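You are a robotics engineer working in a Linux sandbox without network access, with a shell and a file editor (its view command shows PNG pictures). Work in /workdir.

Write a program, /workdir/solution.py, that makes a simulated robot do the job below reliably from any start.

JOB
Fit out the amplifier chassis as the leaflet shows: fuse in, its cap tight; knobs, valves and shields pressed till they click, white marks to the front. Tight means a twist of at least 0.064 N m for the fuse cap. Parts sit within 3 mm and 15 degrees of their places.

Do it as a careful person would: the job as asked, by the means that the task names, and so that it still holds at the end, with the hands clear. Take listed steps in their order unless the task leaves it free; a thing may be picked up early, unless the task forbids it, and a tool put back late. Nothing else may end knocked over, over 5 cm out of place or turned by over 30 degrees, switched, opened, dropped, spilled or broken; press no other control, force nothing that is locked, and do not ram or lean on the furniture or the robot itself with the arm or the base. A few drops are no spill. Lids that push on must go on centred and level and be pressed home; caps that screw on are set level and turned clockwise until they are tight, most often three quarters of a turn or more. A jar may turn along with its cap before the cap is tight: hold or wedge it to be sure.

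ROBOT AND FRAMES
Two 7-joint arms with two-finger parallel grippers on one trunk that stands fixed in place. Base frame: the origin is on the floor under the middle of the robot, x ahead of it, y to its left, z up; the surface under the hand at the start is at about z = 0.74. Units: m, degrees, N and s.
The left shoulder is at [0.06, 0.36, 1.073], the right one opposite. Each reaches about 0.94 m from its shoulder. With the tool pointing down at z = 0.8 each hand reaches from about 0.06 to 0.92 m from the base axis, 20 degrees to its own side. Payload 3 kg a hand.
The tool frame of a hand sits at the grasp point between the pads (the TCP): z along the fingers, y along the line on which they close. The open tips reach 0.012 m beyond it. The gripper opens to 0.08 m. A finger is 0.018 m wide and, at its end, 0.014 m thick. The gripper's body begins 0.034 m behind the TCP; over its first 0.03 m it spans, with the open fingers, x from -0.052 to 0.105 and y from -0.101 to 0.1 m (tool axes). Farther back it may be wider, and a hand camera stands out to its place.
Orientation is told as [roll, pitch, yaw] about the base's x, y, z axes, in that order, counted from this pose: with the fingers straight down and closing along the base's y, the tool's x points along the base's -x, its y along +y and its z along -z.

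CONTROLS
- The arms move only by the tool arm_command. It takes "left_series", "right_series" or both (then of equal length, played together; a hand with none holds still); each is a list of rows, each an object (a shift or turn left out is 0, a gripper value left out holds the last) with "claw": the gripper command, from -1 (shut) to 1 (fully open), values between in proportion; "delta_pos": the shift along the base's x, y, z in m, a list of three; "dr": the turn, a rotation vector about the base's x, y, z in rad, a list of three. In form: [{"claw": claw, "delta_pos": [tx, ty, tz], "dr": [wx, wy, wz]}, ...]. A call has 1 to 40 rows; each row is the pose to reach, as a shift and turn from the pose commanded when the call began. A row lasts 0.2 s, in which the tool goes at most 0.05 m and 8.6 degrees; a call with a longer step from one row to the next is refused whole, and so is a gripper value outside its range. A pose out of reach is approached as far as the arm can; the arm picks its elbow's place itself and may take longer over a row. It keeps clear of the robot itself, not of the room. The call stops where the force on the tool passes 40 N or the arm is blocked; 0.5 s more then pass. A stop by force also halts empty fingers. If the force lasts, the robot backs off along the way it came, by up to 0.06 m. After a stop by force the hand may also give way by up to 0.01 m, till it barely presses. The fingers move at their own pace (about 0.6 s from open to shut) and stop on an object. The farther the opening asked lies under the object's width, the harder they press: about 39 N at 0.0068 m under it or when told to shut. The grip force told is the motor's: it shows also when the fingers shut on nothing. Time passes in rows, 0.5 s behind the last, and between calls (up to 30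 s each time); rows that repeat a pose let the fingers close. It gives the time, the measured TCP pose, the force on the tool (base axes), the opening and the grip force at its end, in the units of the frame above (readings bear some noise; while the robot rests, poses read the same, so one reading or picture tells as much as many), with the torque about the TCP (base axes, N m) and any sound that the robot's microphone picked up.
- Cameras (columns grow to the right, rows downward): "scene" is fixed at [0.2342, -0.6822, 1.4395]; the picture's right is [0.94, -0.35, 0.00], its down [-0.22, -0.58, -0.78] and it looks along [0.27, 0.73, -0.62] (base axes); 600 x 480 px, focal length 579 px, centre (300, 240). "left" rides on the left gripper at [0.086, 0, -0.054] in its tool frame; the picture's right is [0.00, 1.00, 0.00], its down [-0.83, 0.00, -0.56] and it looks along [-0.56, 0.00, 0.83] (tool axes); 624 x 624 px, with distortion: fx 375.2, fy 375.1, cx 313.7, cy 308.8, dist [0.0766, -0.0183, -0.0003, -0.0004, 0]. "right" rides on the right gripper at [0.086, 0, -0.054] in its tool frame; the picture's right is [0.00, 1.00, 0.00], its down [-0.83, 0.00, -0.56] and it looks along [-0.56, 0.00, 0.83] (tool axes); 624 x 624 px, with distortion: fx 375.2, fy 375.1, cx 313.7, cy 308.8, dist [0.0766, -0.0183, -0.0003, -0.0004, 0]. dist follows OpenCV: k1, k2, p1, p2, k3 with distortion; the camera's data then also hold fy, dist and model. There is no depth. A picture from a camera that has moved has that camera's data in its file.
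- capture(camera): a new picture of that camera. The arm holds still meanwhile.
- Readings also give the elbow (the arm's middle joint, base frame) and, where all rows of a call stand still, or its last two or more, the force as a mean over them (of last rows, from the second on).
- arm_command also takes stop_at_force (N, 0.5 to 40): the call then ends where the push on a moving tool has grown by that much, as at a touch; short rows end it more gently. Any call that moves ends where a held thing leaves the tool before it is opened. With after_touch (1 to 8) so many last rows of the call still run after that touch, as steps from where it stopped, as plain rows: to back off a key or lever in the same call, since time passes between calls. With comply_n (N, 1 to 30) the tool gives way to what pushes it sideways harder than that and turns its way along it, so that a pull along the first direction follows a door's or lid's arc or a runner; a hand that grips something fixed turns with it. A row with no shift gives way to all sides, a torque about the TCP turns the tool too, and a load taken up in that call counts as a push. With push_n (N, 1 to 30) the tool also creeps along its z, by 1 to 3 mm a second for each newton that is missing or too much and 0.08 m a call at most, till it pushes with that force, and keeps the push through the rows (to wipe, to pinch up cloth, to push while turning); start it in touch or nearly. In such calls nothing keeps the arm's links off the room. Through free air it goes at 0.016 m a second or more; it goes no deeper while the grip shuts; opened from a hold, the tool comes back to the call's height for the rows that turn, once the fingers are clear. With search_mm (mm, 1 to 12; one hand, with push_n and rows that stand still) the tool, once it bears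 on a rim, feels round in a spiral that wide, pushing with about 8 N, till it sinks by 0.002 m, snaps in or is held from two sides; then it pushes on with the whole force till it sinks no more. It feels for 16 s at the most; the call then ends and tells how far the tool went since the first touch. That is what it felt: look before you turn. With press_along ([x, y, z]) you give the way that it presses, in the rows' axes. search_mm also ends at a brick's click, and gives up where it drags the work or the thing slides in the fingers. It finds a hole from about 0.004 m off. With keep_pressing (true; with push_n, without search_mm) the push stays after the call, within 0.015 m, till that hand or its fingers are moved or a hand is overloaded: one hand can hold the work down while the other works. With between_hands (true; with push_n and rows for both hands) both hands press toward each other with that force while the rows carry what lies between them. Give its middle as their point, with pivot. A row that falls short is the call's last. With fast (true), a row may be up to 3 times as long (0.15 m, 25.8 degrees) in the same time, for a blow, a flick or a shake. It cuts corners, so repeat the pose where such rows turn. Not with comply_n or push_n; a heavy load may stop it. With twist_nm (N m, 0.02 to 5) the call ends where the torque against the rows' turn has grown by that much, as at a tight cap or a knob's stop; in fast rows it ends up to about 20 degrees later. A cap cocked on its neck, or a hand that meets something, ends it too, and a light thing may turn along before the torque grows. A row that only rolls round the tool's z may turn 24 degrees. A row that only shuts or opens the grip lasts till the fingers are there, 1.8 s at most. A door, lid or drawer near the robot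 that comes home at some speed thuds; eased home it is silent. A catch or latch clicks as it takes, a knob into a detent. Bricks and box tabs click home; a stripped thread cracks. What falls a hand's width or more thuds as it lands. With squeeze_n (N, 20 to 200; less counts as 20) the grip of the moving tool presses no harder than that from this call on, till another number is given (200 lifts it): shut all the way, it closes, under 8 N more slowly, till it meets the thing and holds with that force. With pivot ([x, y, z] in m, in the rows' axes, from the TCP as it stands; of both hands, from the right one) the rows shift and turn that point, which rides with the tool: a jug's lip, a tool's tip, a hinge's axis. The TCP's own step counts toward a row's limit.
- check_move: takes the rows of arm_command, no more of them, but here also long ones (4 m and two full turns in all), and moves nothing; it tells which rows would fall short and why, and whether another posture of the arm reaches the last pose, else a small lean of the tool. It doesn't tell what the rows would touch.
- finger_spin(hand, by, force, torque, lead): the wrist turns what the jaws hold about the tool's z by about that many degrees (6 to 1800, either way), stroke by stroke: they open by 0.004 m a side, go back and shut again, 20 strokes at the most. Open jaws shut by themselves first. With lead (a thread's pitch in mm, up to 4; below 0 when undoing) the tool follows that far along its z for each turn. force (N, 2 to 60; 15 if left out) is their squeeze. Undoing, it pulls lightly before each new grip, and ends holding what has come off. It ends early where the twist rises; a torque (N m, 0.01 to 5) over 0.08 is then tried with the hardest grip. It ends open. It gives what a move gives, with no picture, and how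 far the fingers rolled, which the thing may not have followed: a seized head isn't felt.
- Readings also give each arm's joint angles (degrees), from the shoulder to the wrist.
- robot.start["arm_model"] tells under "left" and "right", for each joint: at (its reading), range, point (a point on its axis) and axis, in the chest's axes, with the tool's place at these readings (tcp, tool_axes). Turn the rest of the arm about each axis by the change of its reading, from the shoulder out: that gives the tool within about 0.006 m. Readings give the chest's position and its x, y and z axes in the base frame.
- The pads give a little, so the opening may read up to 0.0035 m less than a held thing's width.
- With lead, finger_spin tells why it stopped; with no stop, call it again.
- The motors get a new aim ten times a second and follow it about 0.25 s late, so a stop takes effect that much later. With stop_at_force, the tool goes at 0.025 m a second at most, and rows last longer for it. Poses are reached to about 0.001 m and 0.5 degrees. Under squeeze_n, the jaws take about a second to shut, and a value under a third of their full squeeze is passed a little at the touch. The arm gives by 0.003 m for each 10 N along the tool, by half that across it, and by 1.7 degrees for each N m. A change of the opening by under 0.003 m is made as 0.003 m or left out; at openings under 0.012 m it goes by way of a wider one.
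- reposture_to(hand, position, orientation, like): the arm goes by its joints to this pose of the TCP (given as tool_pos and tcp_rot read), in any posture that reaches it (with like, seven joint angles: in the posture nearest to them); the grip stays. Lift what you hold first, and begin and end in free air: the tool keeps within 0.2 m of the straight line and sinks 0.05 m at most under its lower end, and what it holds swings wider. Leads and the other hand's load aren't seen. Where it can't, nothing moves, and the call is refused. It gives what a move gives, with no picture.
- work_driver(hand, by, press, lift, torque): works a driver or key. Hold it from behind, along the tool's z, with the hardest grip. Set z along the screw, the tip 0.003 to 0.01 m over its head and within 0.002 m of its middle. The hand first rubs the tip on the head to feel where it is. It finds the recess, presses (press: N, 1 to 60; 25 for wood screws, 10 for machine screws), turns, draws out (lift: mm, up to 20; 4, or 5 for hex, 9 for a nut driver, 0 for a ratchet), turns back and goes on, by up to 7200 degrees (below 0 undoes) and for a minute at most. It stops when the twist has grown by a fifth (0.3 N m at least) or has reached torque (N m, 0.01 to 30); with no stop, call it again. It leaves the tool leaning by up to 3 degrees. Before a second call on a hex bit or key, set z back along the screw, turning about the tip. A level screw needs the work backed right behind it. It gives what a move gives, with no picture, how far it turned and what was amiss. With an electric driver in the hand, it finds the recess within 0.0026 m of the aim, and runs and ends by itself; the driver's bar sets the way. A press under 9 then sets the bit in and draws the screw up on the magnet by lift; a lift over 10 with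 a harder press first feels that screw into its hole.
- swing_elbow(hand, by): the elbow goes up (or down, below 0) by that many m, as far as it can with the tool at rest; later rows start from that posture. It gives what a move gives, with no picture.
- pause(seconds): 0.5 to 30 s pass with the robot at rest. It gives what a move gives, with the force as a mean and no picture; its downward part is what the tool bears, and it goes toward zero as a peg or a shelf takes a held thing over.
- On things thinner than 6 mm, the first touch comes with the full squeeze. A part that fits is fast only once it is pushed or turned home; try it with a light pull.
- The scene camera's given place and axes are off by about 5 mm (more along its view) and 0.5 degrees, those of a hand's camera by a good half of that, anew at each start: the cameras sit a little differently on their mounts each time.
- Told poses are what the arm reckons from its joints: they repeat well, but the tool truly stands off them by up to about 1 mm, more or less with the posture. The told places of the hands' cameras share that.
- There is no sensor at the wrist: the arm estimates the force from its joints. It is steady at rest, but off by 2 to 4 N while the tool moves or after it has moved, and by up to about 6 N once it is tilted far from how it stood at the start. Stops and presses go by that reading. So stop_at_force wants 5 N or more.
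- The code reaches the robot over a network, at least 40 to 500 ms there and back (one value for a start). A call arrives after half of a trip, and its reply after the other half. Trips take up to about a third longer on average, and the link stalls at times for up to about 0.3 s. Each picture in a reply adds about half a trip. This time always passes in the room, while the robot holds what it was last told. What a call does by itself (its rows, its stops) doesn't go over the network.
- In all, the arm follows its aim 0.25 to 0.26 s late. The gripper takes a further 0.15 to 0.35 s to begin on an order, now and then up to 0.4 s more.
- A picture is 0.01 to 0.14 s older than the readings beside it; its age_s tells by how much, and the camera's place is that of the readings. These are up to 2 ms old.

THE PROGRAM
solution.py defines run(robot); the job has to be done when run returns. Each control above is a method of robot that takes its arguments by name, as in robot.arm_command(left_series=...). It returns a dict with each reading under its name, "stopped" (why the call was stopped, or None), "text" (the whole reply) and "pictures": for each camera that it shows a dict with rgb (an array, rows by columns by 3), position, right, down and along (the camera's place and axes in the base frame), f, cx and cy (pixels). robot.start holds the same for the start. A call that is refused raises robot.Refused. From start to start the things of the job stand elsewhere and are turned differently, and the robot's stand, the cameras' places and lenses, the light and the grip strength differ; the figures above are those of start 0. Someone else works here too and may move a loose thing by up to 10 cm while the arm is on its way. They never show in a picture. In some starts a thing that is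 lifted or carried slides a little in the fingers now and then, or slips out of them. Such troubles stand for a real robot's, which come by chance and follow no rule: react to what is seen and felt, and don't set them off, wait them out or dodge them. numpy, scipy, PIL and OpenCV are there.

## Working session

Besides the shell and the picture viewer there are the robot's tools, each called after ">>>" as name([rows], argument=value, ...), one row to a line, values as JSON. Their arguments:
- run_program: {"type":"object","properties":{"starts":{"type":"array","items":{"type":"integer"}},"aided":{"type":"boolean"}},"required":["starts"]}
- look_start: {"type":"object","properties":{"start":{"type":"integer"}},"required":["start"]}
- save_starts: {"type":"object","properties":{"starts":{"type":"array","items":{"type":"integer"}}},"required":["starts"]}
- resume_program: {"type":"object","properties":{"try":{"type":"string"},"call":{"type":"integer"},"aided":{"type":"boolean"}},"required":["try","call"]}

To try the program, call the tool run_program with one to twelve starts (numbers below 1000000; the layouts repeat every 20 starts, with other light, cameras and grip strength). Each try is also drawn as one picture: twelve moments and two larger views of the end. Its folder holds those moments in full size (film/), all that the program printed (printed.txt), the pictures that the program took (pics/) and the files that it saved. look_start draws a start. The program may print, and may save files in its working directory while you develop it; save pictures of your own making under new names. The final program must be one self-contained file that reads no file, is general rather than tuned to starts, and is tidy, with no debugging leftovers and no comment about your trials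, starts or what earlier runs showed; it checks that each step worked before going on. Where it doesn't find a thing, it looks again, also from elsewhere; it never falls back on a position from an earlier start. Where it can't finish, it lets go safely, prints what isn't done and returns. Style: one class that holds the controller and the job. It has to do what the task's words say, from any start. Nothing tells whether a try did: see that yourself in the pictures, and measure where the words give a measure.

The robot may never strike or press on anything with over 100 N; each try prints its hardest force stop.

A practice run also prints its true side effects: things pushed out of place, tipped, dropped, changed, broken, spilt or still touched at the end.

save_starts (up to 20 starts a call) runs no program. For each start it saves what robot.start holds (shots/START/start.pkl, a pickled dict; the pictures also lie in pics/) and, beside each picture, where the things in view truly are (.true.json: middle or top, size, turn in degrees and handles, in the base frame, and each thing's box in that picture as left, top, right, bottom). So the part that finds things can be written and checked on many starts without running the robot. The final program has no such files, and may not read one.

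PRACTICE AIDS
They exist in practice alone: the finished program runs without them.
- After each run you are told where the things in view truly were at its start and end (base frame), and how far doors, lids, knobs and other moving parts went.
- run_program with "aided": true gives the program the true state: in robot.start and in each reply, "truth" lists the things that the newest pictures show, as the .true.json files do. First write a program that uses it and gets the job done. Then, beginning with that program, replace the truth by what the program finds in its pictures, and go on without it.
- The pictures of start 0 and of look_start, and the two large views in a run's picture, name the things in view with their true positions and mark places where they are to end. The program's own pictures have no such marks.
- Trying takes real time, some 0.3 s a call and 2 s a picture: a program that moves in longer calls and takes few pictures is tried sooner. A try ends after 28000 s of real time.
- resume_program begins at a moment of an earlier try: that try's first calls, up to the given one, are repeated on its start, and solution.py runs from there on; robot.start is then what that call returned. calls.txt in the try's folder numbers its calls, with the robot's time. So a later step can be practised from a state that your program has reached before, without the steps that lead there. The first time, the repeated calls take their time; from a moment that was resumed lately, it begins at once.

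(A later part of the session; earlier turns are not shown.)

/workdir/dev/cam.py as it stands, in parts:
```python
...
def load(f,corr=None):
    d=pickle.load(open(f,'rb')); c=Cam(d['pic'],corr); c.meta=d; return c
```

View /workdir/start0/pics/000_scene.png

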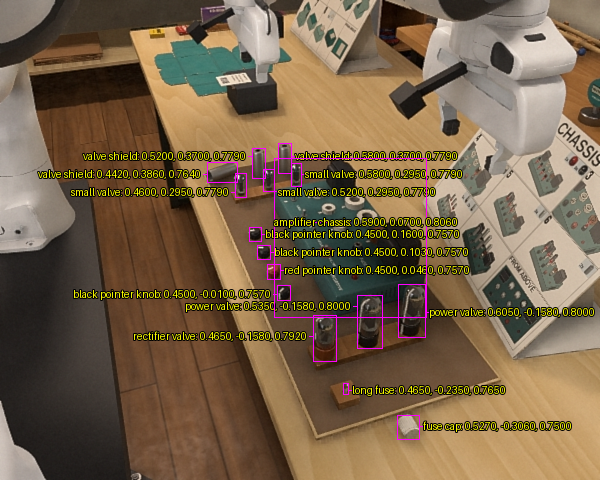

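```bash
cd /workdir && python3 truth_all.py; ls runs/002_start0 runs/003_start0 runs/007_start12 runs/010_start12 | head -200; cat dev/mont.py
```

```text
== 0 [0.59  0.07  0.806] -90.0
     fuse cap [-0.063 -0.376  0.75 ] 178.0 88 [0.736, 0.764] {}
     valve shield [-0.148  0.316  0.764] 11.0 90 [0.749, 0.778] {}
== 1 [0.49  0.07  0.806] -90.0
     black pointer knob [-0.128 -0.069  0.757] 33.0 0 [0.749, 0.766] {}
     brown parts board [-0.04   0.     0.752] -90.0 0 [0.74, 0.765] {}
     fuse cap [-0.172 -0.285  0.761] 157.0 0 [0.749, 0.772] {}
     valve shield [-0.069  0.317  0.764] 37.0 90 [0.749, 0.778] {}
== 2 [ 0.69  -0.08   0.806] -90.0
     black pointer knob [-0.142  0.078  0.757] 138.0 0 [0.749, 0.766] {}
     fuse cap [-0.125 -0.128  0.761] 123.0 0 [0.749, 0.772] {}
     valve shield [-0.131  0.282  0.764] 69.0 90 [0.749, 0.778] {}
== 3 [0.59  0.12  0.806] -90.0
     black pointer knob [-0.15   0.016  0.757] -156.0 0 [0.749, 0.766] {}
     brown parts board [-0.04   0.     0.752] -90.0 0 [0.74, 0.765] {}
     fuse cap [-0.105 -0.376  0.75 ] 180.0 90 [0.737, 0.763] {}
== 4 [ 0.64  -0.08   0.806] -90.0
     fuse cap [-0.143 -0.149  0.761] 34.0 0 [0.749, 0.772] {}
== 5 [0.49  0.02  0.806] -90.0
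     black pointer knob [-0.158  0.047  0.757] 128.0 0 [0.749, 0.766] {}
     fuse cap [-0.16  -0.156  0.761] 65.0 0 [0.749, 0.772] {}
     leaflet [ 0.349 -0.011  0.873] -89.0 0 [0.74, 1.005] {}
== 6 [0.59  0.02  0.806] -90.0
     black pointer knob [-0.125 -0.073  0.757] 55.0 0 [0.749, 0.766] {}
     fuse cap [-0.011 -0.375  0.75 ] 15.0 88 [0.736, 0.764] {}
     valve shield [0.011 0.305 0.764] 27.0 90 [0.749, 0.778] {}
== 7 [ 0.64  -0.03   0.806] -90.0
     fuse cap [-0.146 -0.38   0.75 ] -13.0 90 [0.737, 0.763] {}
== 8 [0.64  0.07  0.806] -90.0
     black pointer knob [-0.129  0.052  0.757] -39.0 0 [0.749, 0.766] {}
     fuse cap [-0.178 -0.313  0.761] 128.0 0 [0.749, 0.772] {}
     valve shield [-0.118  0.285  0.764] -26.0 90 [0.749, 0.778] {}
== 9 [ 0.74  -0.03   0.806] -90.0
     black pointer knob [-0.155 -0.079  0.757] 43.0 0 [0.749, 0.766] {}
     fuse cap [-0.148 -0.34   0.761] 80.0 0 [0.749, 0.772] {}
     red pointer knob [-0.155 -0.033  0.757] -26.0 0 [0.749, 0.766] {}
     valve shield [-0.148  0.303  0.764] 37.0 90 [0.749, 0.778] {}
== 10 [0.59  0.02  0.806] -90.0
     fuse cap [-0.015 -0.367  0.75 ] -7.0 90 [0.737, 0.763] {}
== 11 [0.69  0.07  0.806] -90.0
     black pointer knob [-0.144 -0.07   0.757] 29.0 0 [0.749, 0.766] {}
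     fuse cap [-0.12 -0.37  0.75] -1.0 90 [0.737, 0.763] {}
     valve shield [-0.144  0.319  0.764] 27.0 90 [0.749, 0.778] {}
== 12 [0.59  0.07  0.806] -90.0
     black pointer knob [-0.121  0.021  0.757] -10.0 0 [0.749, 0.766] {}
     black pointer knob [-0.124  0.08   0.757] 145.0 0 [0.749, 0.766] {}
     fuse cap [ 0.005 -0.333  0.761] -155.0 0 [0.749, 0.772] {}
== 13 [0.64  0.12  0.806] -90.0
     brown parts board [-0.04   0.     0.752] -90.0 0 [0.74, 0.765] {}
     fuse cap [-0.162 -0.122  0.761] 157.0 0 [0.749, 0.772] {}
== 14 [0.59  0.02  0.806] -90.0
     black pointer knob [-0.126  0.047  0.757] -170.0 0 [0.749, 0.766] {}
     fuse cap [-0.161 -0.153  0.761] -53.0 0 [0.749, 0.772] {}
     red pointer knob [-0.13  -0.023  0.757] 173.0 0 [0.749, 0.766] {}
     valve shield [-0.146  0.284  0.764] -125.0 90 [0.749, 0.778] {}
== 15 [ 0.69  -0.03   0.806] -90.0
     black pointer knob [-0.137  0.02   0.757] 143.0 0 [0.749, 0.766] {}
     fuse cap [-0.009 -0.349  0.761] 7.0 0 [0.749, 0.772] {}
     red pointer knob [-0.126 -0.036  0.757] 114.0 0 [0.749, 0.766] {}
== 16 [ 0.49  -0.08   0.806] -90.0
     fuse cap [-0.212 -0.221  0.75 ] -95.0 90 [0.736, 0.765] {}
     red pointer knob [-0.126 -0.04   0.757] -96.0 0 [0.749, 0.766] {}
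     valve shield [-0.126  0.314  0.764] -40.0 90 [0.749, 0.778] {}
== 17 [0.64  0.07  0.806] -90.0
     black pointer knob [-0.147  0.044  0.757] -164.0 0 [0.749, 0.766] {}
     black pointer knob [-0.159  0.093  0.757] -92.0 0 [0.749, 0.766] {}
     fuse cap [ 0.009 -0.341  0.761] -166.0 0 [0.749, 0.772] {}
     valve shield [-0.073  0.318  0.764] 113.0 90 [0.749, 0.778] {}
== 18 [0.59  0.02  0.806] -90.0
     black pointer knob [-0.121 -0.085  0.757] -44.0 0 [0.749, 0.766] {}
     black pointer knob [-0.122  0.034  0.757] 166.0 0 [0.749, 0.766] {}
     black pointer knob [-0.122  0.084  0.757] 159.0 0 [0.749, 0.766] {}
     fuse cap [ 0.032 -0.319  0.761] 92.0 0 [0.749, 0.772] {}
== 19 [0.64  0.12  0.806] -90.0
     brown parts board [-0.04   0.     0.752] -90.0 0 [0.74, 0.765] {}
     fuse cap [-0.18  -0.03   0.761] 47.0 0 [0.749, 0.772] {}
runs/002_start0:
bigv.pkl
bigv.png
calls.txt
cap.pkl
cap.png
chassis.pkl
chassis.png
chassis1.pkl
chassis1.png
chassis2.pkl
chassis2.png
film
film.png
fuse.pkl
fuse.png
knobs.pkl
knobs.png
leaf.pkl
leaf.png
leaf1.pkl
leaf1.png
leaf2.pkl
leaf2.png
leaf3.pkl
leaf3.png
leaf4.pkl
leaf4.png
pics
printed.txt
small.pkl
small.png
small2.pkl
small2.png
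solution.py

runs/003_start0:
calls.txt
film
film.png
g0.pkl
g0.png
g30.pkl
g30.png
l00.pkl
l00.png
l01.pkl
l01.png
l02.pkl
l02.png
l03.pkl
l03.png
l04.pkl
l04.png
l05.pkl
l05.png
l06.pkl
l06.png
l07.pkl
l07.png
pics
printed.txt
r00.pkl
r00.png
r01.pkl
r01.png
r02.pkl
r02.png
r03.pkl
r03.png
r04.pkl
r04.png
r05.pkl
r05.png
r06.pkl
r06.png
r07.pkl
r07.png
r08.pkl
r08.png
r09.pkl
r09.png
r10.pkl
r10.png
r11.pkl
r11.png
r12.pkl
r12.png
r13.pkl
r13.png
s0.pkl
s0.png
s1.pkl
s1.png
s2.pkl
s2.png
s3.pkl
s3.png
s4.pkl
s4.png
sc.pkl
sc.png
solution.py
v0.pkl
v0.png
v1.pkl
v1.png
v2.pkl
v2.png
v3.pkl
v3.png
v4.pkl
v4.png

runs/007_start12:
c0.pkl
c0.png
c1.pkl
c1.png
c2.pkl
c2.png
c3.pkl
c3.png
c4.pkl
c4.png
c5.pkl
c5.png
calls.txt
f0.pkl
f0.png
f1.pkl
f1.png
f2.pkl
f2.png
f3.pkl
f3.png
f4.pkl
f4.png
film
film.png
h0.pkl
h0.png
h1.pkl
h1.png
h2.pkl
h2.png
h3.pkl
h3.png
h4.pkl
h4.png
p0.pkl
p0.png
p1.pkl
p1.png
p2.pkl
p2.png
p3.pkl
p3.png
p4.pkl
p4.png
pics
printed.txt
r0.pkl
r0.png
r1.pkl
r1.png
r2.pkl
r2.png
r3.pkl
r3.png
r4.pkl
r4.png
s0.pkl
s0.png
s1.pkl
s1.png
s2.pkl
s2.png
s3.pkl
s3.png
s4.pkl
s4.png
solution.py

runs/010_start12:
c1.pkl
c1.png
c3.pkl
c3.png
c4.pkl
c4.png
calls.txt
f1.pkl
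f1.png
f3.pkl
f3.png
f4.pkl
f4.png
film
film.png
import sys
from PIL import Image
# usage: mont.py out cols scale rot files...
out,cols,scale,rot=sys.argv[1],int(sys.argv[2]),float(sys.argv[3]),int(sys.argv[4])
ims=[Image.open(f).convert('RGB').rotate(rot) for f in sys.argv[5:]]
ims=[i.resize((int(i.width*scale),int(i.height*scale)),Image.LANCZOS) for i in ims]
w=max(i.width for i in ims);h=max(i.height for i in ims)
W=Image.new('RGB',(w*cols,h*((len(ims)+cols-1)//cols)))
for k,i in enumerate(ims): W.paste(i,((k%cols)*w,(k//cols)*h))
W.save(out)
```

```bash
cd /workdir && python3 dev/mont.py /tmp/a.png 3 1 180 runs/002_start0/{chassis,knobs,cap,fuse,bigv,small}.png && python3 dev/mont.py /tmp/b.png 3 1 180 runs/007_start12/{s1,h1,r1,p1,c1,f1}.png
```

```text
(no output)
```

View /tmp/a.png

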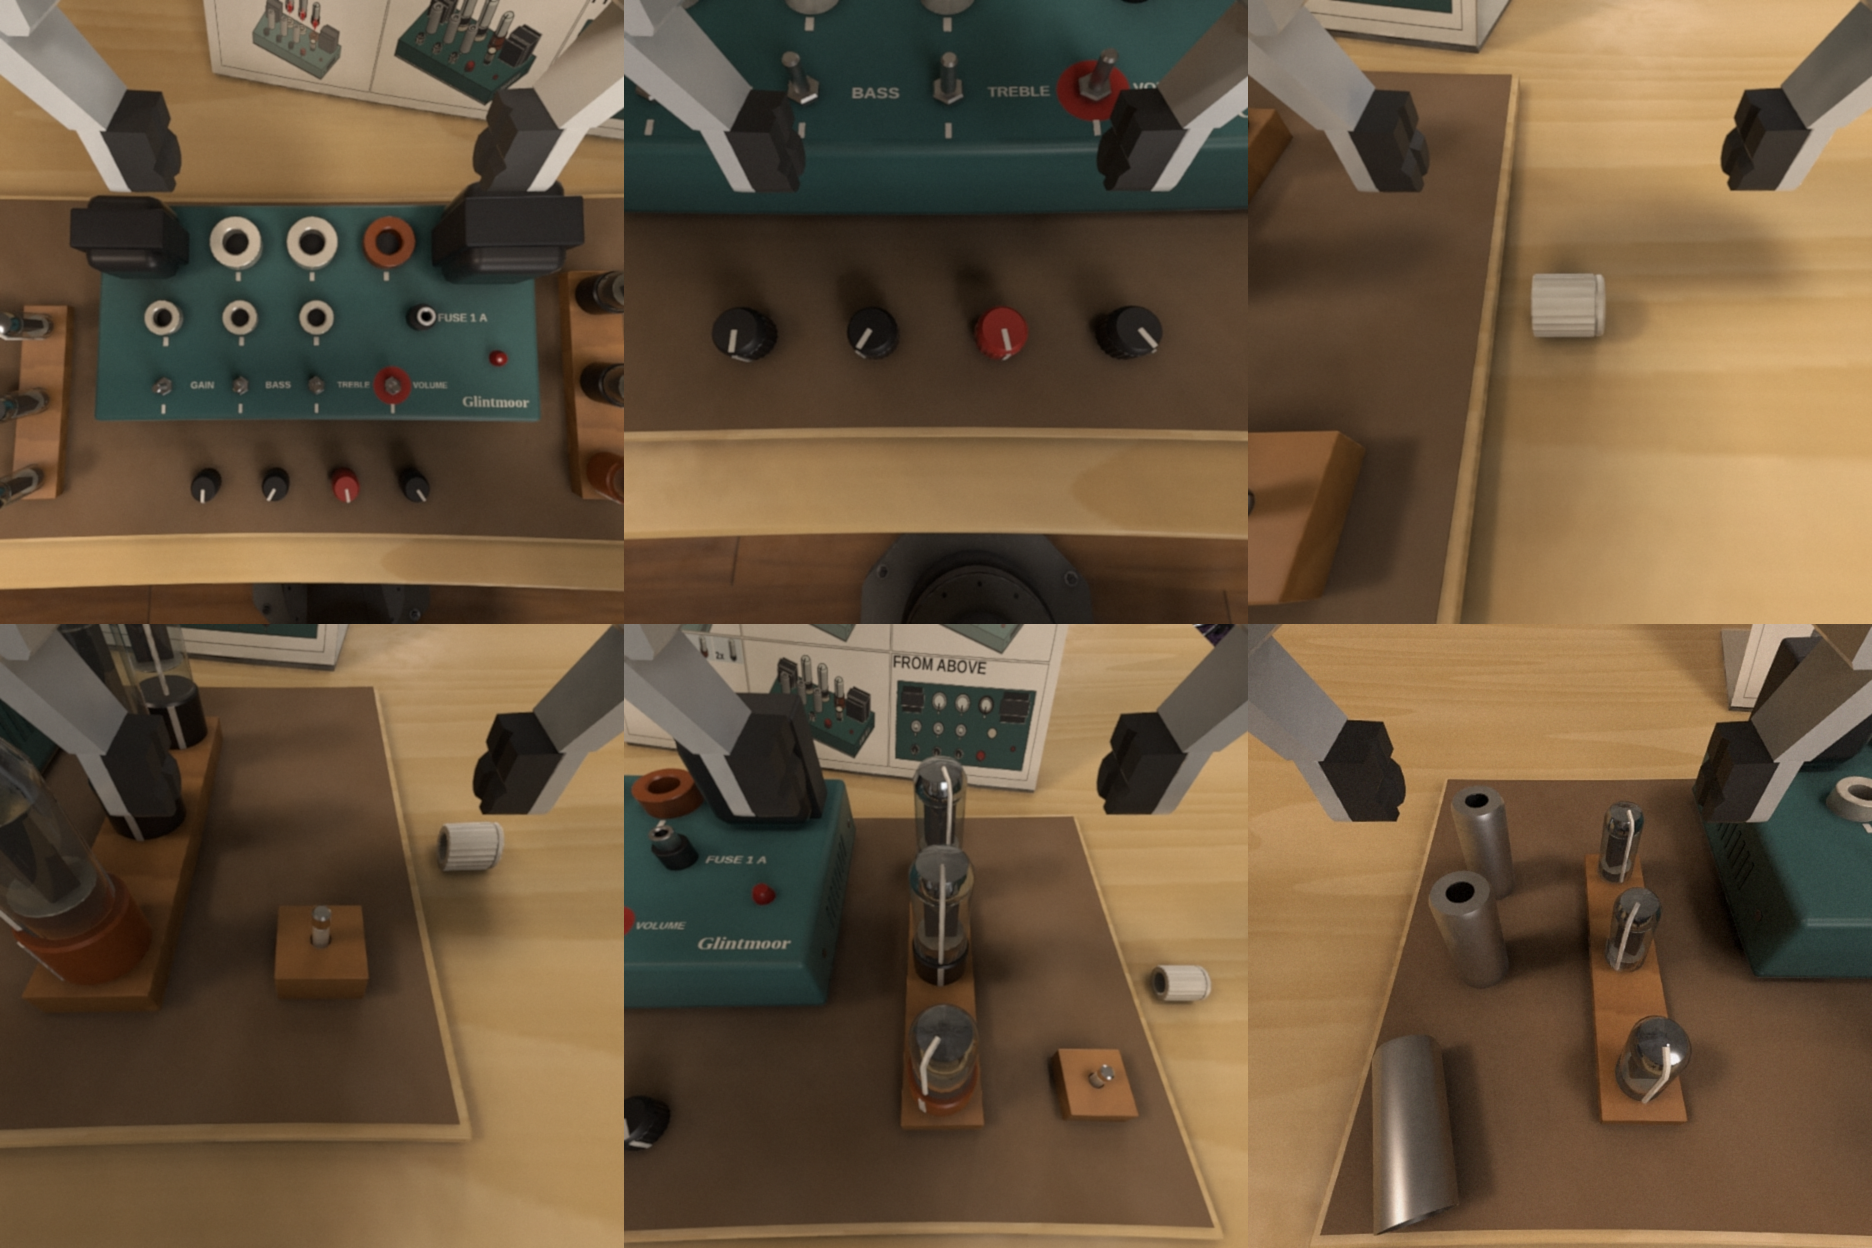

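View /tmp/b.png

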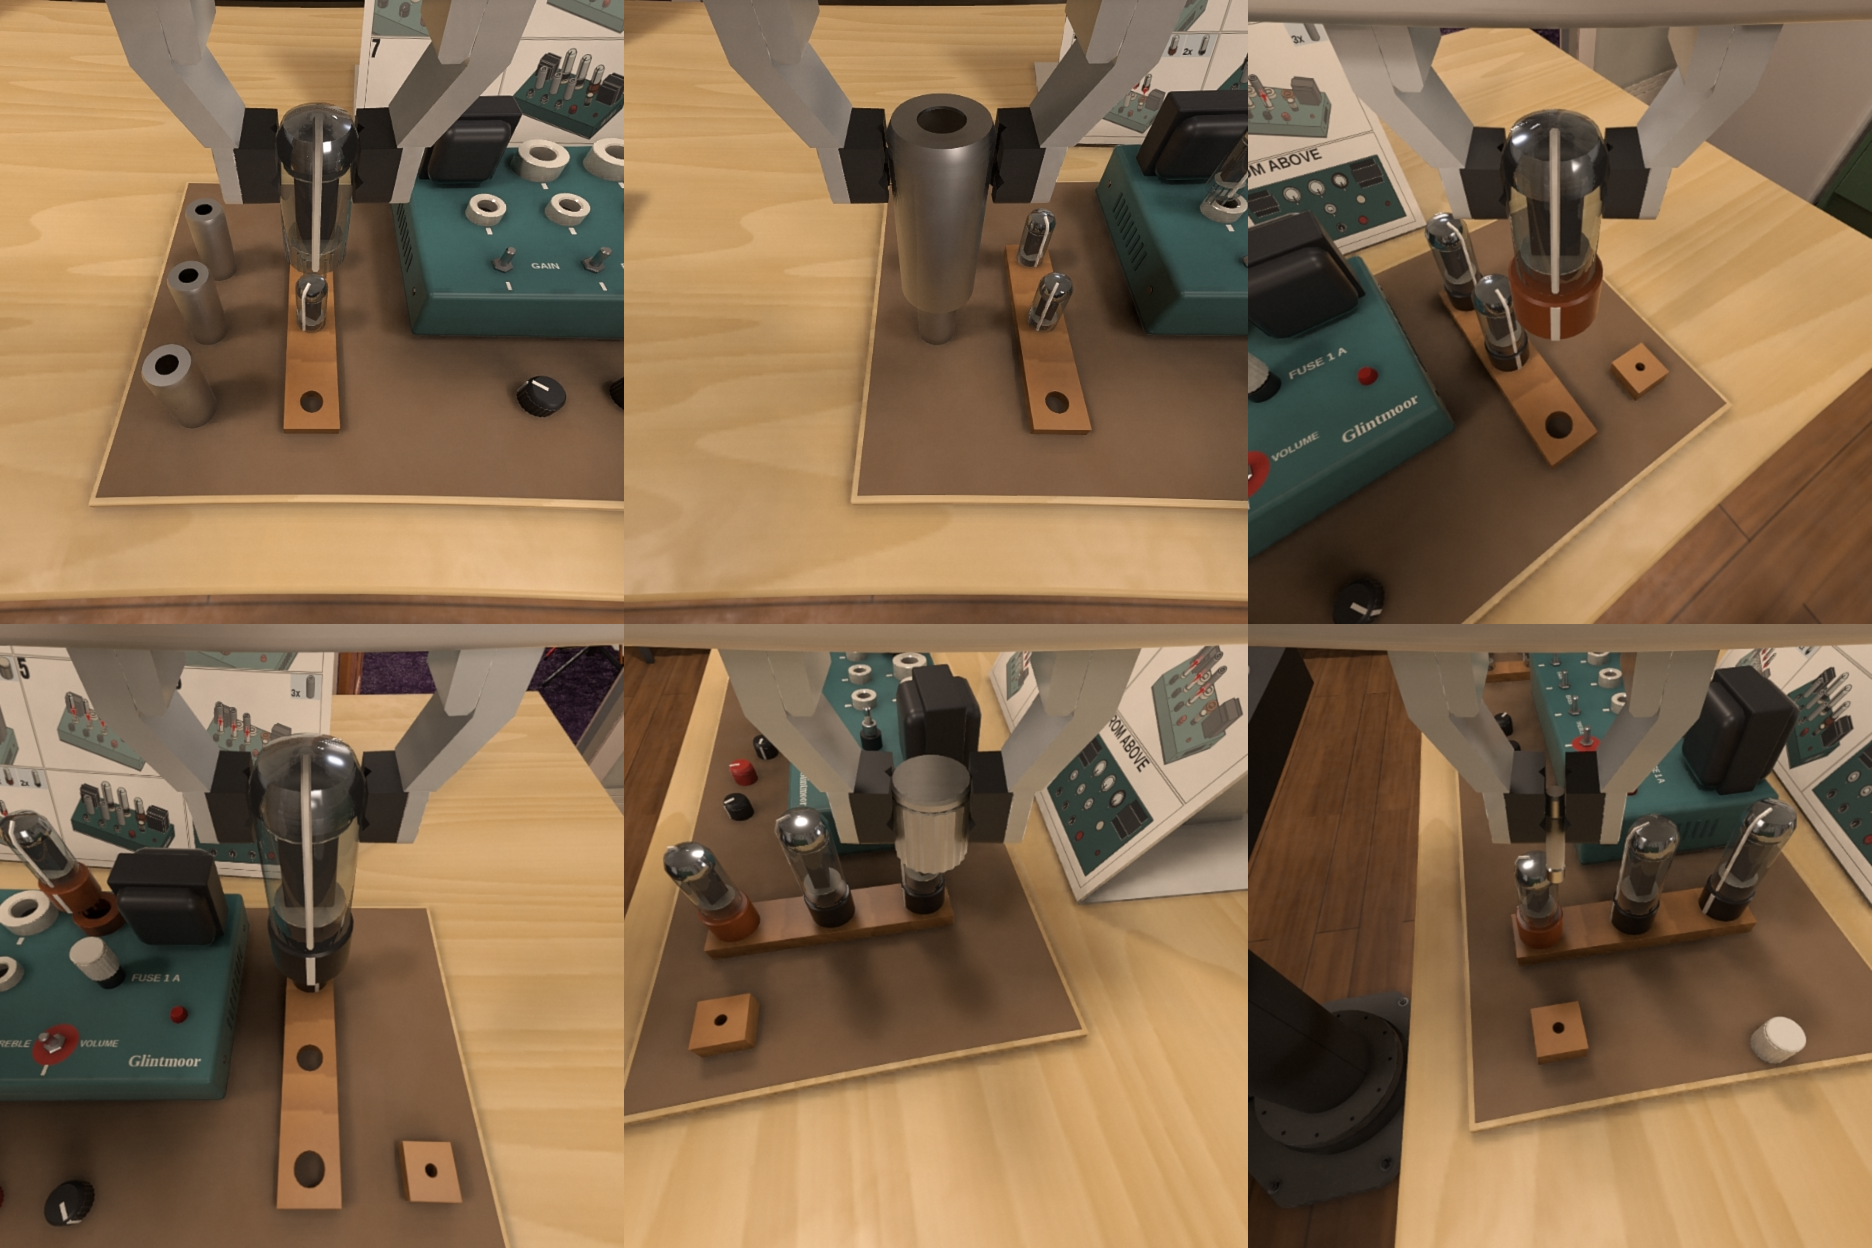

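```bash
cd /workdir && python3 -c "
import pickle
d=pickle.load(open('shots/0/start.pkl','rb'))
for k,v in d.items():
    if k=='pictures': print(k,{a:{c:(e if c!='rgb' else e.shape) for c,e in b.items()} for a,b in v.items()})
    elif k=='text': print(v[-1500:])
    else: print(k,v)
"; cat shots/0/pics/000_right.true.json | head -c 1800; grep -h -i -B1 -A6 'check\|short' runs/00[2-6]*/printed.txt | head -60
```

```text
stopped None
time_s: 0.0
left_tool_pos: [0.4922, 0.2708, 1.0398]
left_tcp_rot: [0.0, 0.0, 0.0]
left_wrist_force: [0.0, 0.0, 0.0]
left_wrist_torque: [0.0, 0.0, 0.0]
left_gripper_width: 0.08
left_grip_force: 0.0
left_joint angles: [4.9, -16.3, 6.5, 141.2, 2.2, 55.0, 9.9]
left_elbow: [0.049, 0.352, 1.3992]
right_tool_pos: [0.6236, -0.1904, 1.102]
right_tcp_rot: [0.0, 0.0, 0.1]
right_wrist_force: [0.0, 0.0, 0.0]
right_wrist_torque: [0.0, 0.0, 0.0]
right_gripper_width: 0.08
right_grip_force: 0.1
right_joint angles: [11.7, 5.9, 5.2, 106.6, -0.6, 67.6, 17.1]
right_elbow: [0.1698, -0.329, 1.3791]
chest position: [0.0001, 0.0001, 1.0731]
chest axes: [[1.0, -0.0002, 0.0], [0.0002, 1.0, 0.0], [0.0, 0.0, 1.0]]
time_s 0.0
left_tool_pos [0.4922, 0.2708, 1.0398]
left_tcp_rot [0.0, 0.0, 0.0]
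left_wrist_force [0.0, 0.0, 0.0]
left_wrist_torque [0.0, 0.0, 0.0]
left_gripper_width 0.08
left_grip_force 0.0
left_joint angles [4.9, -16.3, 6.5, 141.2, 2.2, 55.0, 9.9]
left_elbow [0.049, 0.352, 1.3992]
right_tool_pos [0.6236, -0.1904, 1.102]
right_tcp_rot [0.0, 0.0, 0.1]
right_wrist_force [0.0, 0.0, 0.0]
right_wrist_torque [0.0, 0.0, 0.0]
right_gripper_width 0.08
right_grip_force 0.1
right_joint angles [11.7, 5.9, 5.2, 106.6, -0.6, 67.6, 17.1]
right_elbow [0.1698, -0.329, 1.3791]
chest position [0.0001, 0.0001, 1.0731]
chest axes [[1.0, -0.0002, 0.0], [0.0002, 1.0, 0.0], [0.0, 0.0, 1.0]]
pictures {'scene': {'position': array([ 0.2342, -0.6822,  1.4395]), 'right': array([ 0.9382, -0.3461,  0.    ]), 'down': array([-0.2151, -0.5833, -0.7833]), 'along': array([ 0.2711,  0.7349, -0.6217]), 'f': 579.2, 'cx': 300.0, 'cy': 240.0, 'age_s': 0.065, 'rgb': (480, 600, 3)}, 'right': {'position': array([ 0.5372, -0.1899,  1.1567]), 'right': array([-6.e-04,  1.e+00, -1.e-04]), 'down': array([8.259e-01, 5.000e-04, 5.639e-01]), 'along': array([ 5.638e-01,  3.000e-04, -8.259e-01]), 'f': 375.2, 'cx': 313.7, 'cy': 308.8, 'fy': 375.1, 'dist': array([ 0.0766, -0.0183, -0.0003, -0.0004,  0.    ]), 'model': 'radial', 'age_s': 0.03, 'rgb': (624, 624, 3)}, 'left': {'position': array([0.4053, 0.2704, 1.0941]), 'right': array([1.5e-03, 1.0e+00, 3.0e-04]), 'down': array([ 0.8255, -0.0014,  0.5643]), 'along': array([ 5.643e-01, -6.000e-04, -8.256e-01]), 'f': 375.2, 'cx': 313.7, 'cy': 308.8, 'fy': 375.1, 'dist': array([ 0.0766, -0.0183, -0.0003, -0.0004,  0.    ]), 'model': 'radial', 'age_s': 0.042, 'rgb': (624, 624, 3)}}
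arm_model {'left': {'at': [4.95, -16.29, 6.5, 141.17, 2.19, 55.01, 9.9], 'range': [[-164.0, 164.0], [-99.0, 99.0], [-164.0, 164.0], [6.0, 174.0], [-164.0, 164.0], [-33.0, 179.0], [-209.0, 119.0]], 'point': [[0.06, 0.36, 0.0], [0.06, 0.36, 0.0], [-0.0283, 0.3676, 0.3033], [0.0493, 0.3516, 0.3263], [0.4053, 0.2861, 0.1738], [0.4053, 0.2861, 0.1738], [0.492, 0.271, 0.0669]], 'axis': [[0.0, 0.0, -1.0], [0.0862, 0.9963, 0.0], [0.2794, -0.0242, -0.9599], [0.1939, 0.9805, 0.0317], [-0.8073, 0.1411, 0.573], [0.1724, 0.985, 0.0004], [-0.0005, -0.0003, 1.0]], 'slides': [False, False, False, False, False, False, False], 'tcp': [0.4921, 0.271, -0.0331], 'tool_axes': [[-1.0, 0.0006, -0.0005], [0.0006, 1.0, 0.0003], [0.0005, 0.0003, -1.0]]}, 'right': {'at': [11.73, 5.87, 5.25, 106.56, -0.58, 67.6, 17.09], 'range': [[-164.0, 164.0], [-99.0, 99.0], [-164.0, 164.0], [6.0, 174.0], [-164.0, 164.0], [-33.0, 179.0], [-209.0, 119.0]], 'point': [[0.06, -0.36, 0.0], [0.06, -0.36, 0.0], [0.0916, -0.3534, 0.3143], [0.1701, -0.3294, 0.3059], [0.5396, -0.2161, 0.2359], [0.5396, -0.2161, 0.2359], [0.6237, -0.1901, 0.1289]], 'axis': [[0.0, 0.0, 1.0], [-0.2033, 0.9791, 0.0], [0.1001, 0.0208, 0.9948], [-0.2916, 0.9565, 0.0094], [0.8833, 0.273, -0.381], [-0.2953, 0.9554, 0.0], [0.0, 0.0, -1.0]], 'slides': [False, False, False, False, False, False, False], 'tcp': [0.6237, -0.1901, 0.0289], 'tool_axes': [[-1.0, -0.0015, 0.0], [-0.0015, 1.0, 0.0], [0.0, 0.0, -1.0]]}}
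{"time_s": 0.0, "things": [{"name": "long fuse", "centre": [0.465, -0.235, 0.765], "size": [0.006, 0.006, 0.032], "yaw": -90.0, "tilt": 0, "foot_top_z": [0.749, 0.781]}, {"name": "black pointer knob", "centre": [0.45, 0.16, 0.757], "size": [0.022, 0.021, 0.017], "yaw": -90.0, "tilt": 0, "foot_top_z": [0.749, 0.766]}, {"name": "black pointer knob", "centre": [0.45, -0.01, 0.757], "size": [0.022, 0.021, 0.017], "yaw": -55.0, "tilt": 0, "foot_top_z": [0.749, 0.766]}, {"name": "black pointer knob", "centre": [0.45, 0.103, 0.757], "size": [0.022, 0.021, 0.017], "yaw": -120.0, "tilt": 0, "foot_top_z": [0.749, 0.766]}, {"name": "red pointer knob", "centre": [0.45, 0.046, 0.757], "size": [0.022, 0.021, 0.017], "yaw": -80.0, "tilt": 0, "foot_top_z": [0.749, 0.766]}, {"name": "small valve", "centre": [0.46, 0.295, 0.779], "size": [0.021, 0.021, 0.054], "yaw": -90.0, "tilt": 0, "foot_top_z": [0.752, 0.806]}, {"name": "valve shield", "centre": [0.442, 0.386, 0.764], "size": [0.029, 0.029, 0.061], "yaw": 11.0, "tilt": 90, "foot_top_z": [0.749, 0.778]}, {"name": "small valve", "centre": [0.52, 0.295, 0.779], "size": [0.021, 0.021, 0.054], "yaw": -120.0, "tilt": 0, "foot_top_z": [0.752, 0.806]}, {"name": "valve shield", "centre": [0.52, 0.37, 0.779], "size": [0.029, 0.029, 0.061], "yaw": -90.0, "tilt": 0, "foot_top_z": [0.749, 0.81]}, {"name": "small valve", "centre": [0.58, 0.295, 0.779], "size": [0.021, 0.021, 0.054], "yaw": -75.0, "tilt": 0, "foot_top_z": [0.752, 0.806]}, {"name": "valve shield", "centre": [0.58, 0.37, 0.779], "size": [0.029, 0.029, 0.061], "yaw": -90.0, "tilt": 0, "foot_top_z": [0.749, 0.81]}, {"name": "power valve", "centre": [0.605, -0.158, 0.8], "size": [0.033, 0.031, 0.099], "yaw": -70.0, "tilt": 0, "foot_top_z": [0.751, 0.85], "box": [325, 119, 369, 178]}, {"t=6.0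 right [0.684  0.06   1.0748] pos [0.6837, 0.0608, 1.0755] [0.0, -14.7, 0.0] F [-0.4, -0.4, -0.2] T [0.06, -0.12, -0.01] w 0.08 g 0.1 stop None ["right joints allow a turn about the tool's z of: [80.0, -260.0]"]
t=8.2 right [0.8053 0.13   1.0305] pos [0.754, 0.0993, 1.0479] [0.2, -15.0, -0.1] F [0.2, -0.5, -0.9] T [0.0, 0.04, 0.03] w 0.08 g 0.1 stop None ['right hand out of reach, approached as far as the arm can: row 3 (row 3: the arm is stretched; short by 0.025 m and 0.0 degrees)', "right joints allow a turn about the tool's z of: [80.0, -250.0]"]
t=10.2 right [ 0.8053 -0.02    1.0305] pos [0.8058, -0.0193, 1.0313] [0.2, -14.9, 0.0] F [0.8, -0.9, 0.4] T [0.14, 0.0, -0.06] w 0.08 g 0.0 stop None ["right joints allow a turn about the tool's z of: [100.0, -250.0]"]
t=12.2 right [ 0.7453 -0.02    0.9205] pos [0.7451, -0.0209, 0.9202] [-0.1, -15.5, 0.0] F [-0.4, -0.7, 1.2] T [0.09, -0.06, 0.06] w 0.08 g 0.0 stop None ["right joints allow a turn about the tool's z of: [110.0, -260.0]"]
t=14.3 right [0.7453 0.13   0.9205] pos [0.7455, 0.1301, 0.921] [-0.4, -14.9, -0.2] F [0.5, 0.2, 0.4] T [0.01, -0.11, -0.01] w 0.08 g 0.0 stop None ["right joints allow a turn about the tool's z of: [80.0, -250.0]"]
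t=16.9 right [0.6  0.06 1.1 ] pos [0.5995, 0.0605, 1.099] [0.3, -0.1, 0.3] F [1.1, -1.4, 0.6] T [0.19, 0.08, -0.12] w 0.08 g 0.0 stop None ["right joints allow a turn about the tool's z of: [80.0, -260.0]"]
t=18.8 right [0.6164 0.07   0.9895] pos [0.6165, 0.07, 0.9905] [0.3, 29.9, 0.1] F [1.6, 0.1, 0.3] T [0.06, 0.19, -0.03] w 0.08 g 0.0 stop None ["right joints allow a turn about the tool's z of: [10.0, -10.0]"]
t=21.1 right [0.6003 0.     0.8846] pos [0.6002, -0.0004, 0.8845] [-0.4, 20.4, -0.1] F [1.7, -1.2, 0.0] T [0.16, 0.28, 0.0] w 0.08 g 0.2 stop None ["right joints allow a turn about the tool's z of: [100.0, -260.0]"]
--
t=12.8 left [0.5  0.2  1.05] pos [0.5, 0.2005, 1.0504] [-0.1, 0.1, 90.4] F [0.2, 0.6, -1.1] T [0.03, 0.09, -0.22] w 0.0238 g 0.1 stop None ["left joints allow a turn about the tool's z of: [320.0, -10.0]"]
t=16.2 left [0.5  0.2  1.05] pos [0.5004, 0.201, 1.0497] [0.3, 0.0, 152.0] F [2.1, 2.0, 0.9] T [-0.12, 0.22, 0.03] w 0.0238 g 0.1 stop None ['left hand out of reach, approached as far as the arm can: row 9 (row 9: joint 2, 7 at its end (1 is at the shoulder); short by 0.001 m and 5.0 degrees)', "left joints allow a turn about the tool's z of: [360.0, 0.0]"]
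t=18.1 left [0.5  0.2  1.05] pos [0.5006, 0.2015, 1.0506] [0.4, 0.0, 152.5] F [1.3, 2.1, -0.8] T [-0.14, 0.06, 0.05] w 0.08 g 0.1 stop None ['left hand out of reach, approached as far as the arm can: row 1 (row 1: joint 2, 7 at its end (1 is at the shoulder); short by 0.001 m and 7.0 degrees)', "left joints allow a turn about the tool's z of: [360.0, 0.0]"]
t=20.0 left [0.5  0.1  1.07] pos [0.5, 0.2026, 1.051] [0.4, 0.0, 152.5] F [0.3, 1.7, -1.7] T [-0.09, 0.1, -0.03] w 0.0203 g 0.0 stop None ['left hand out of reach, approached as far as the arm can: row 1 (row 1: joint 2, 7 at its end (1 is at the shoulder); short by 0.007 m and 7.0 degrees)', "left joints allow a turn about the tool's z of: [360.0, 0.0]"]
```

```bash
cd /workdir && python3 dev/mont.py /tmp/a.png 5 0.66 0 $(for i in $(seq 0 19); do echo shots/$i/pics/000_scene.png; done)
```

```text
(no output)
```

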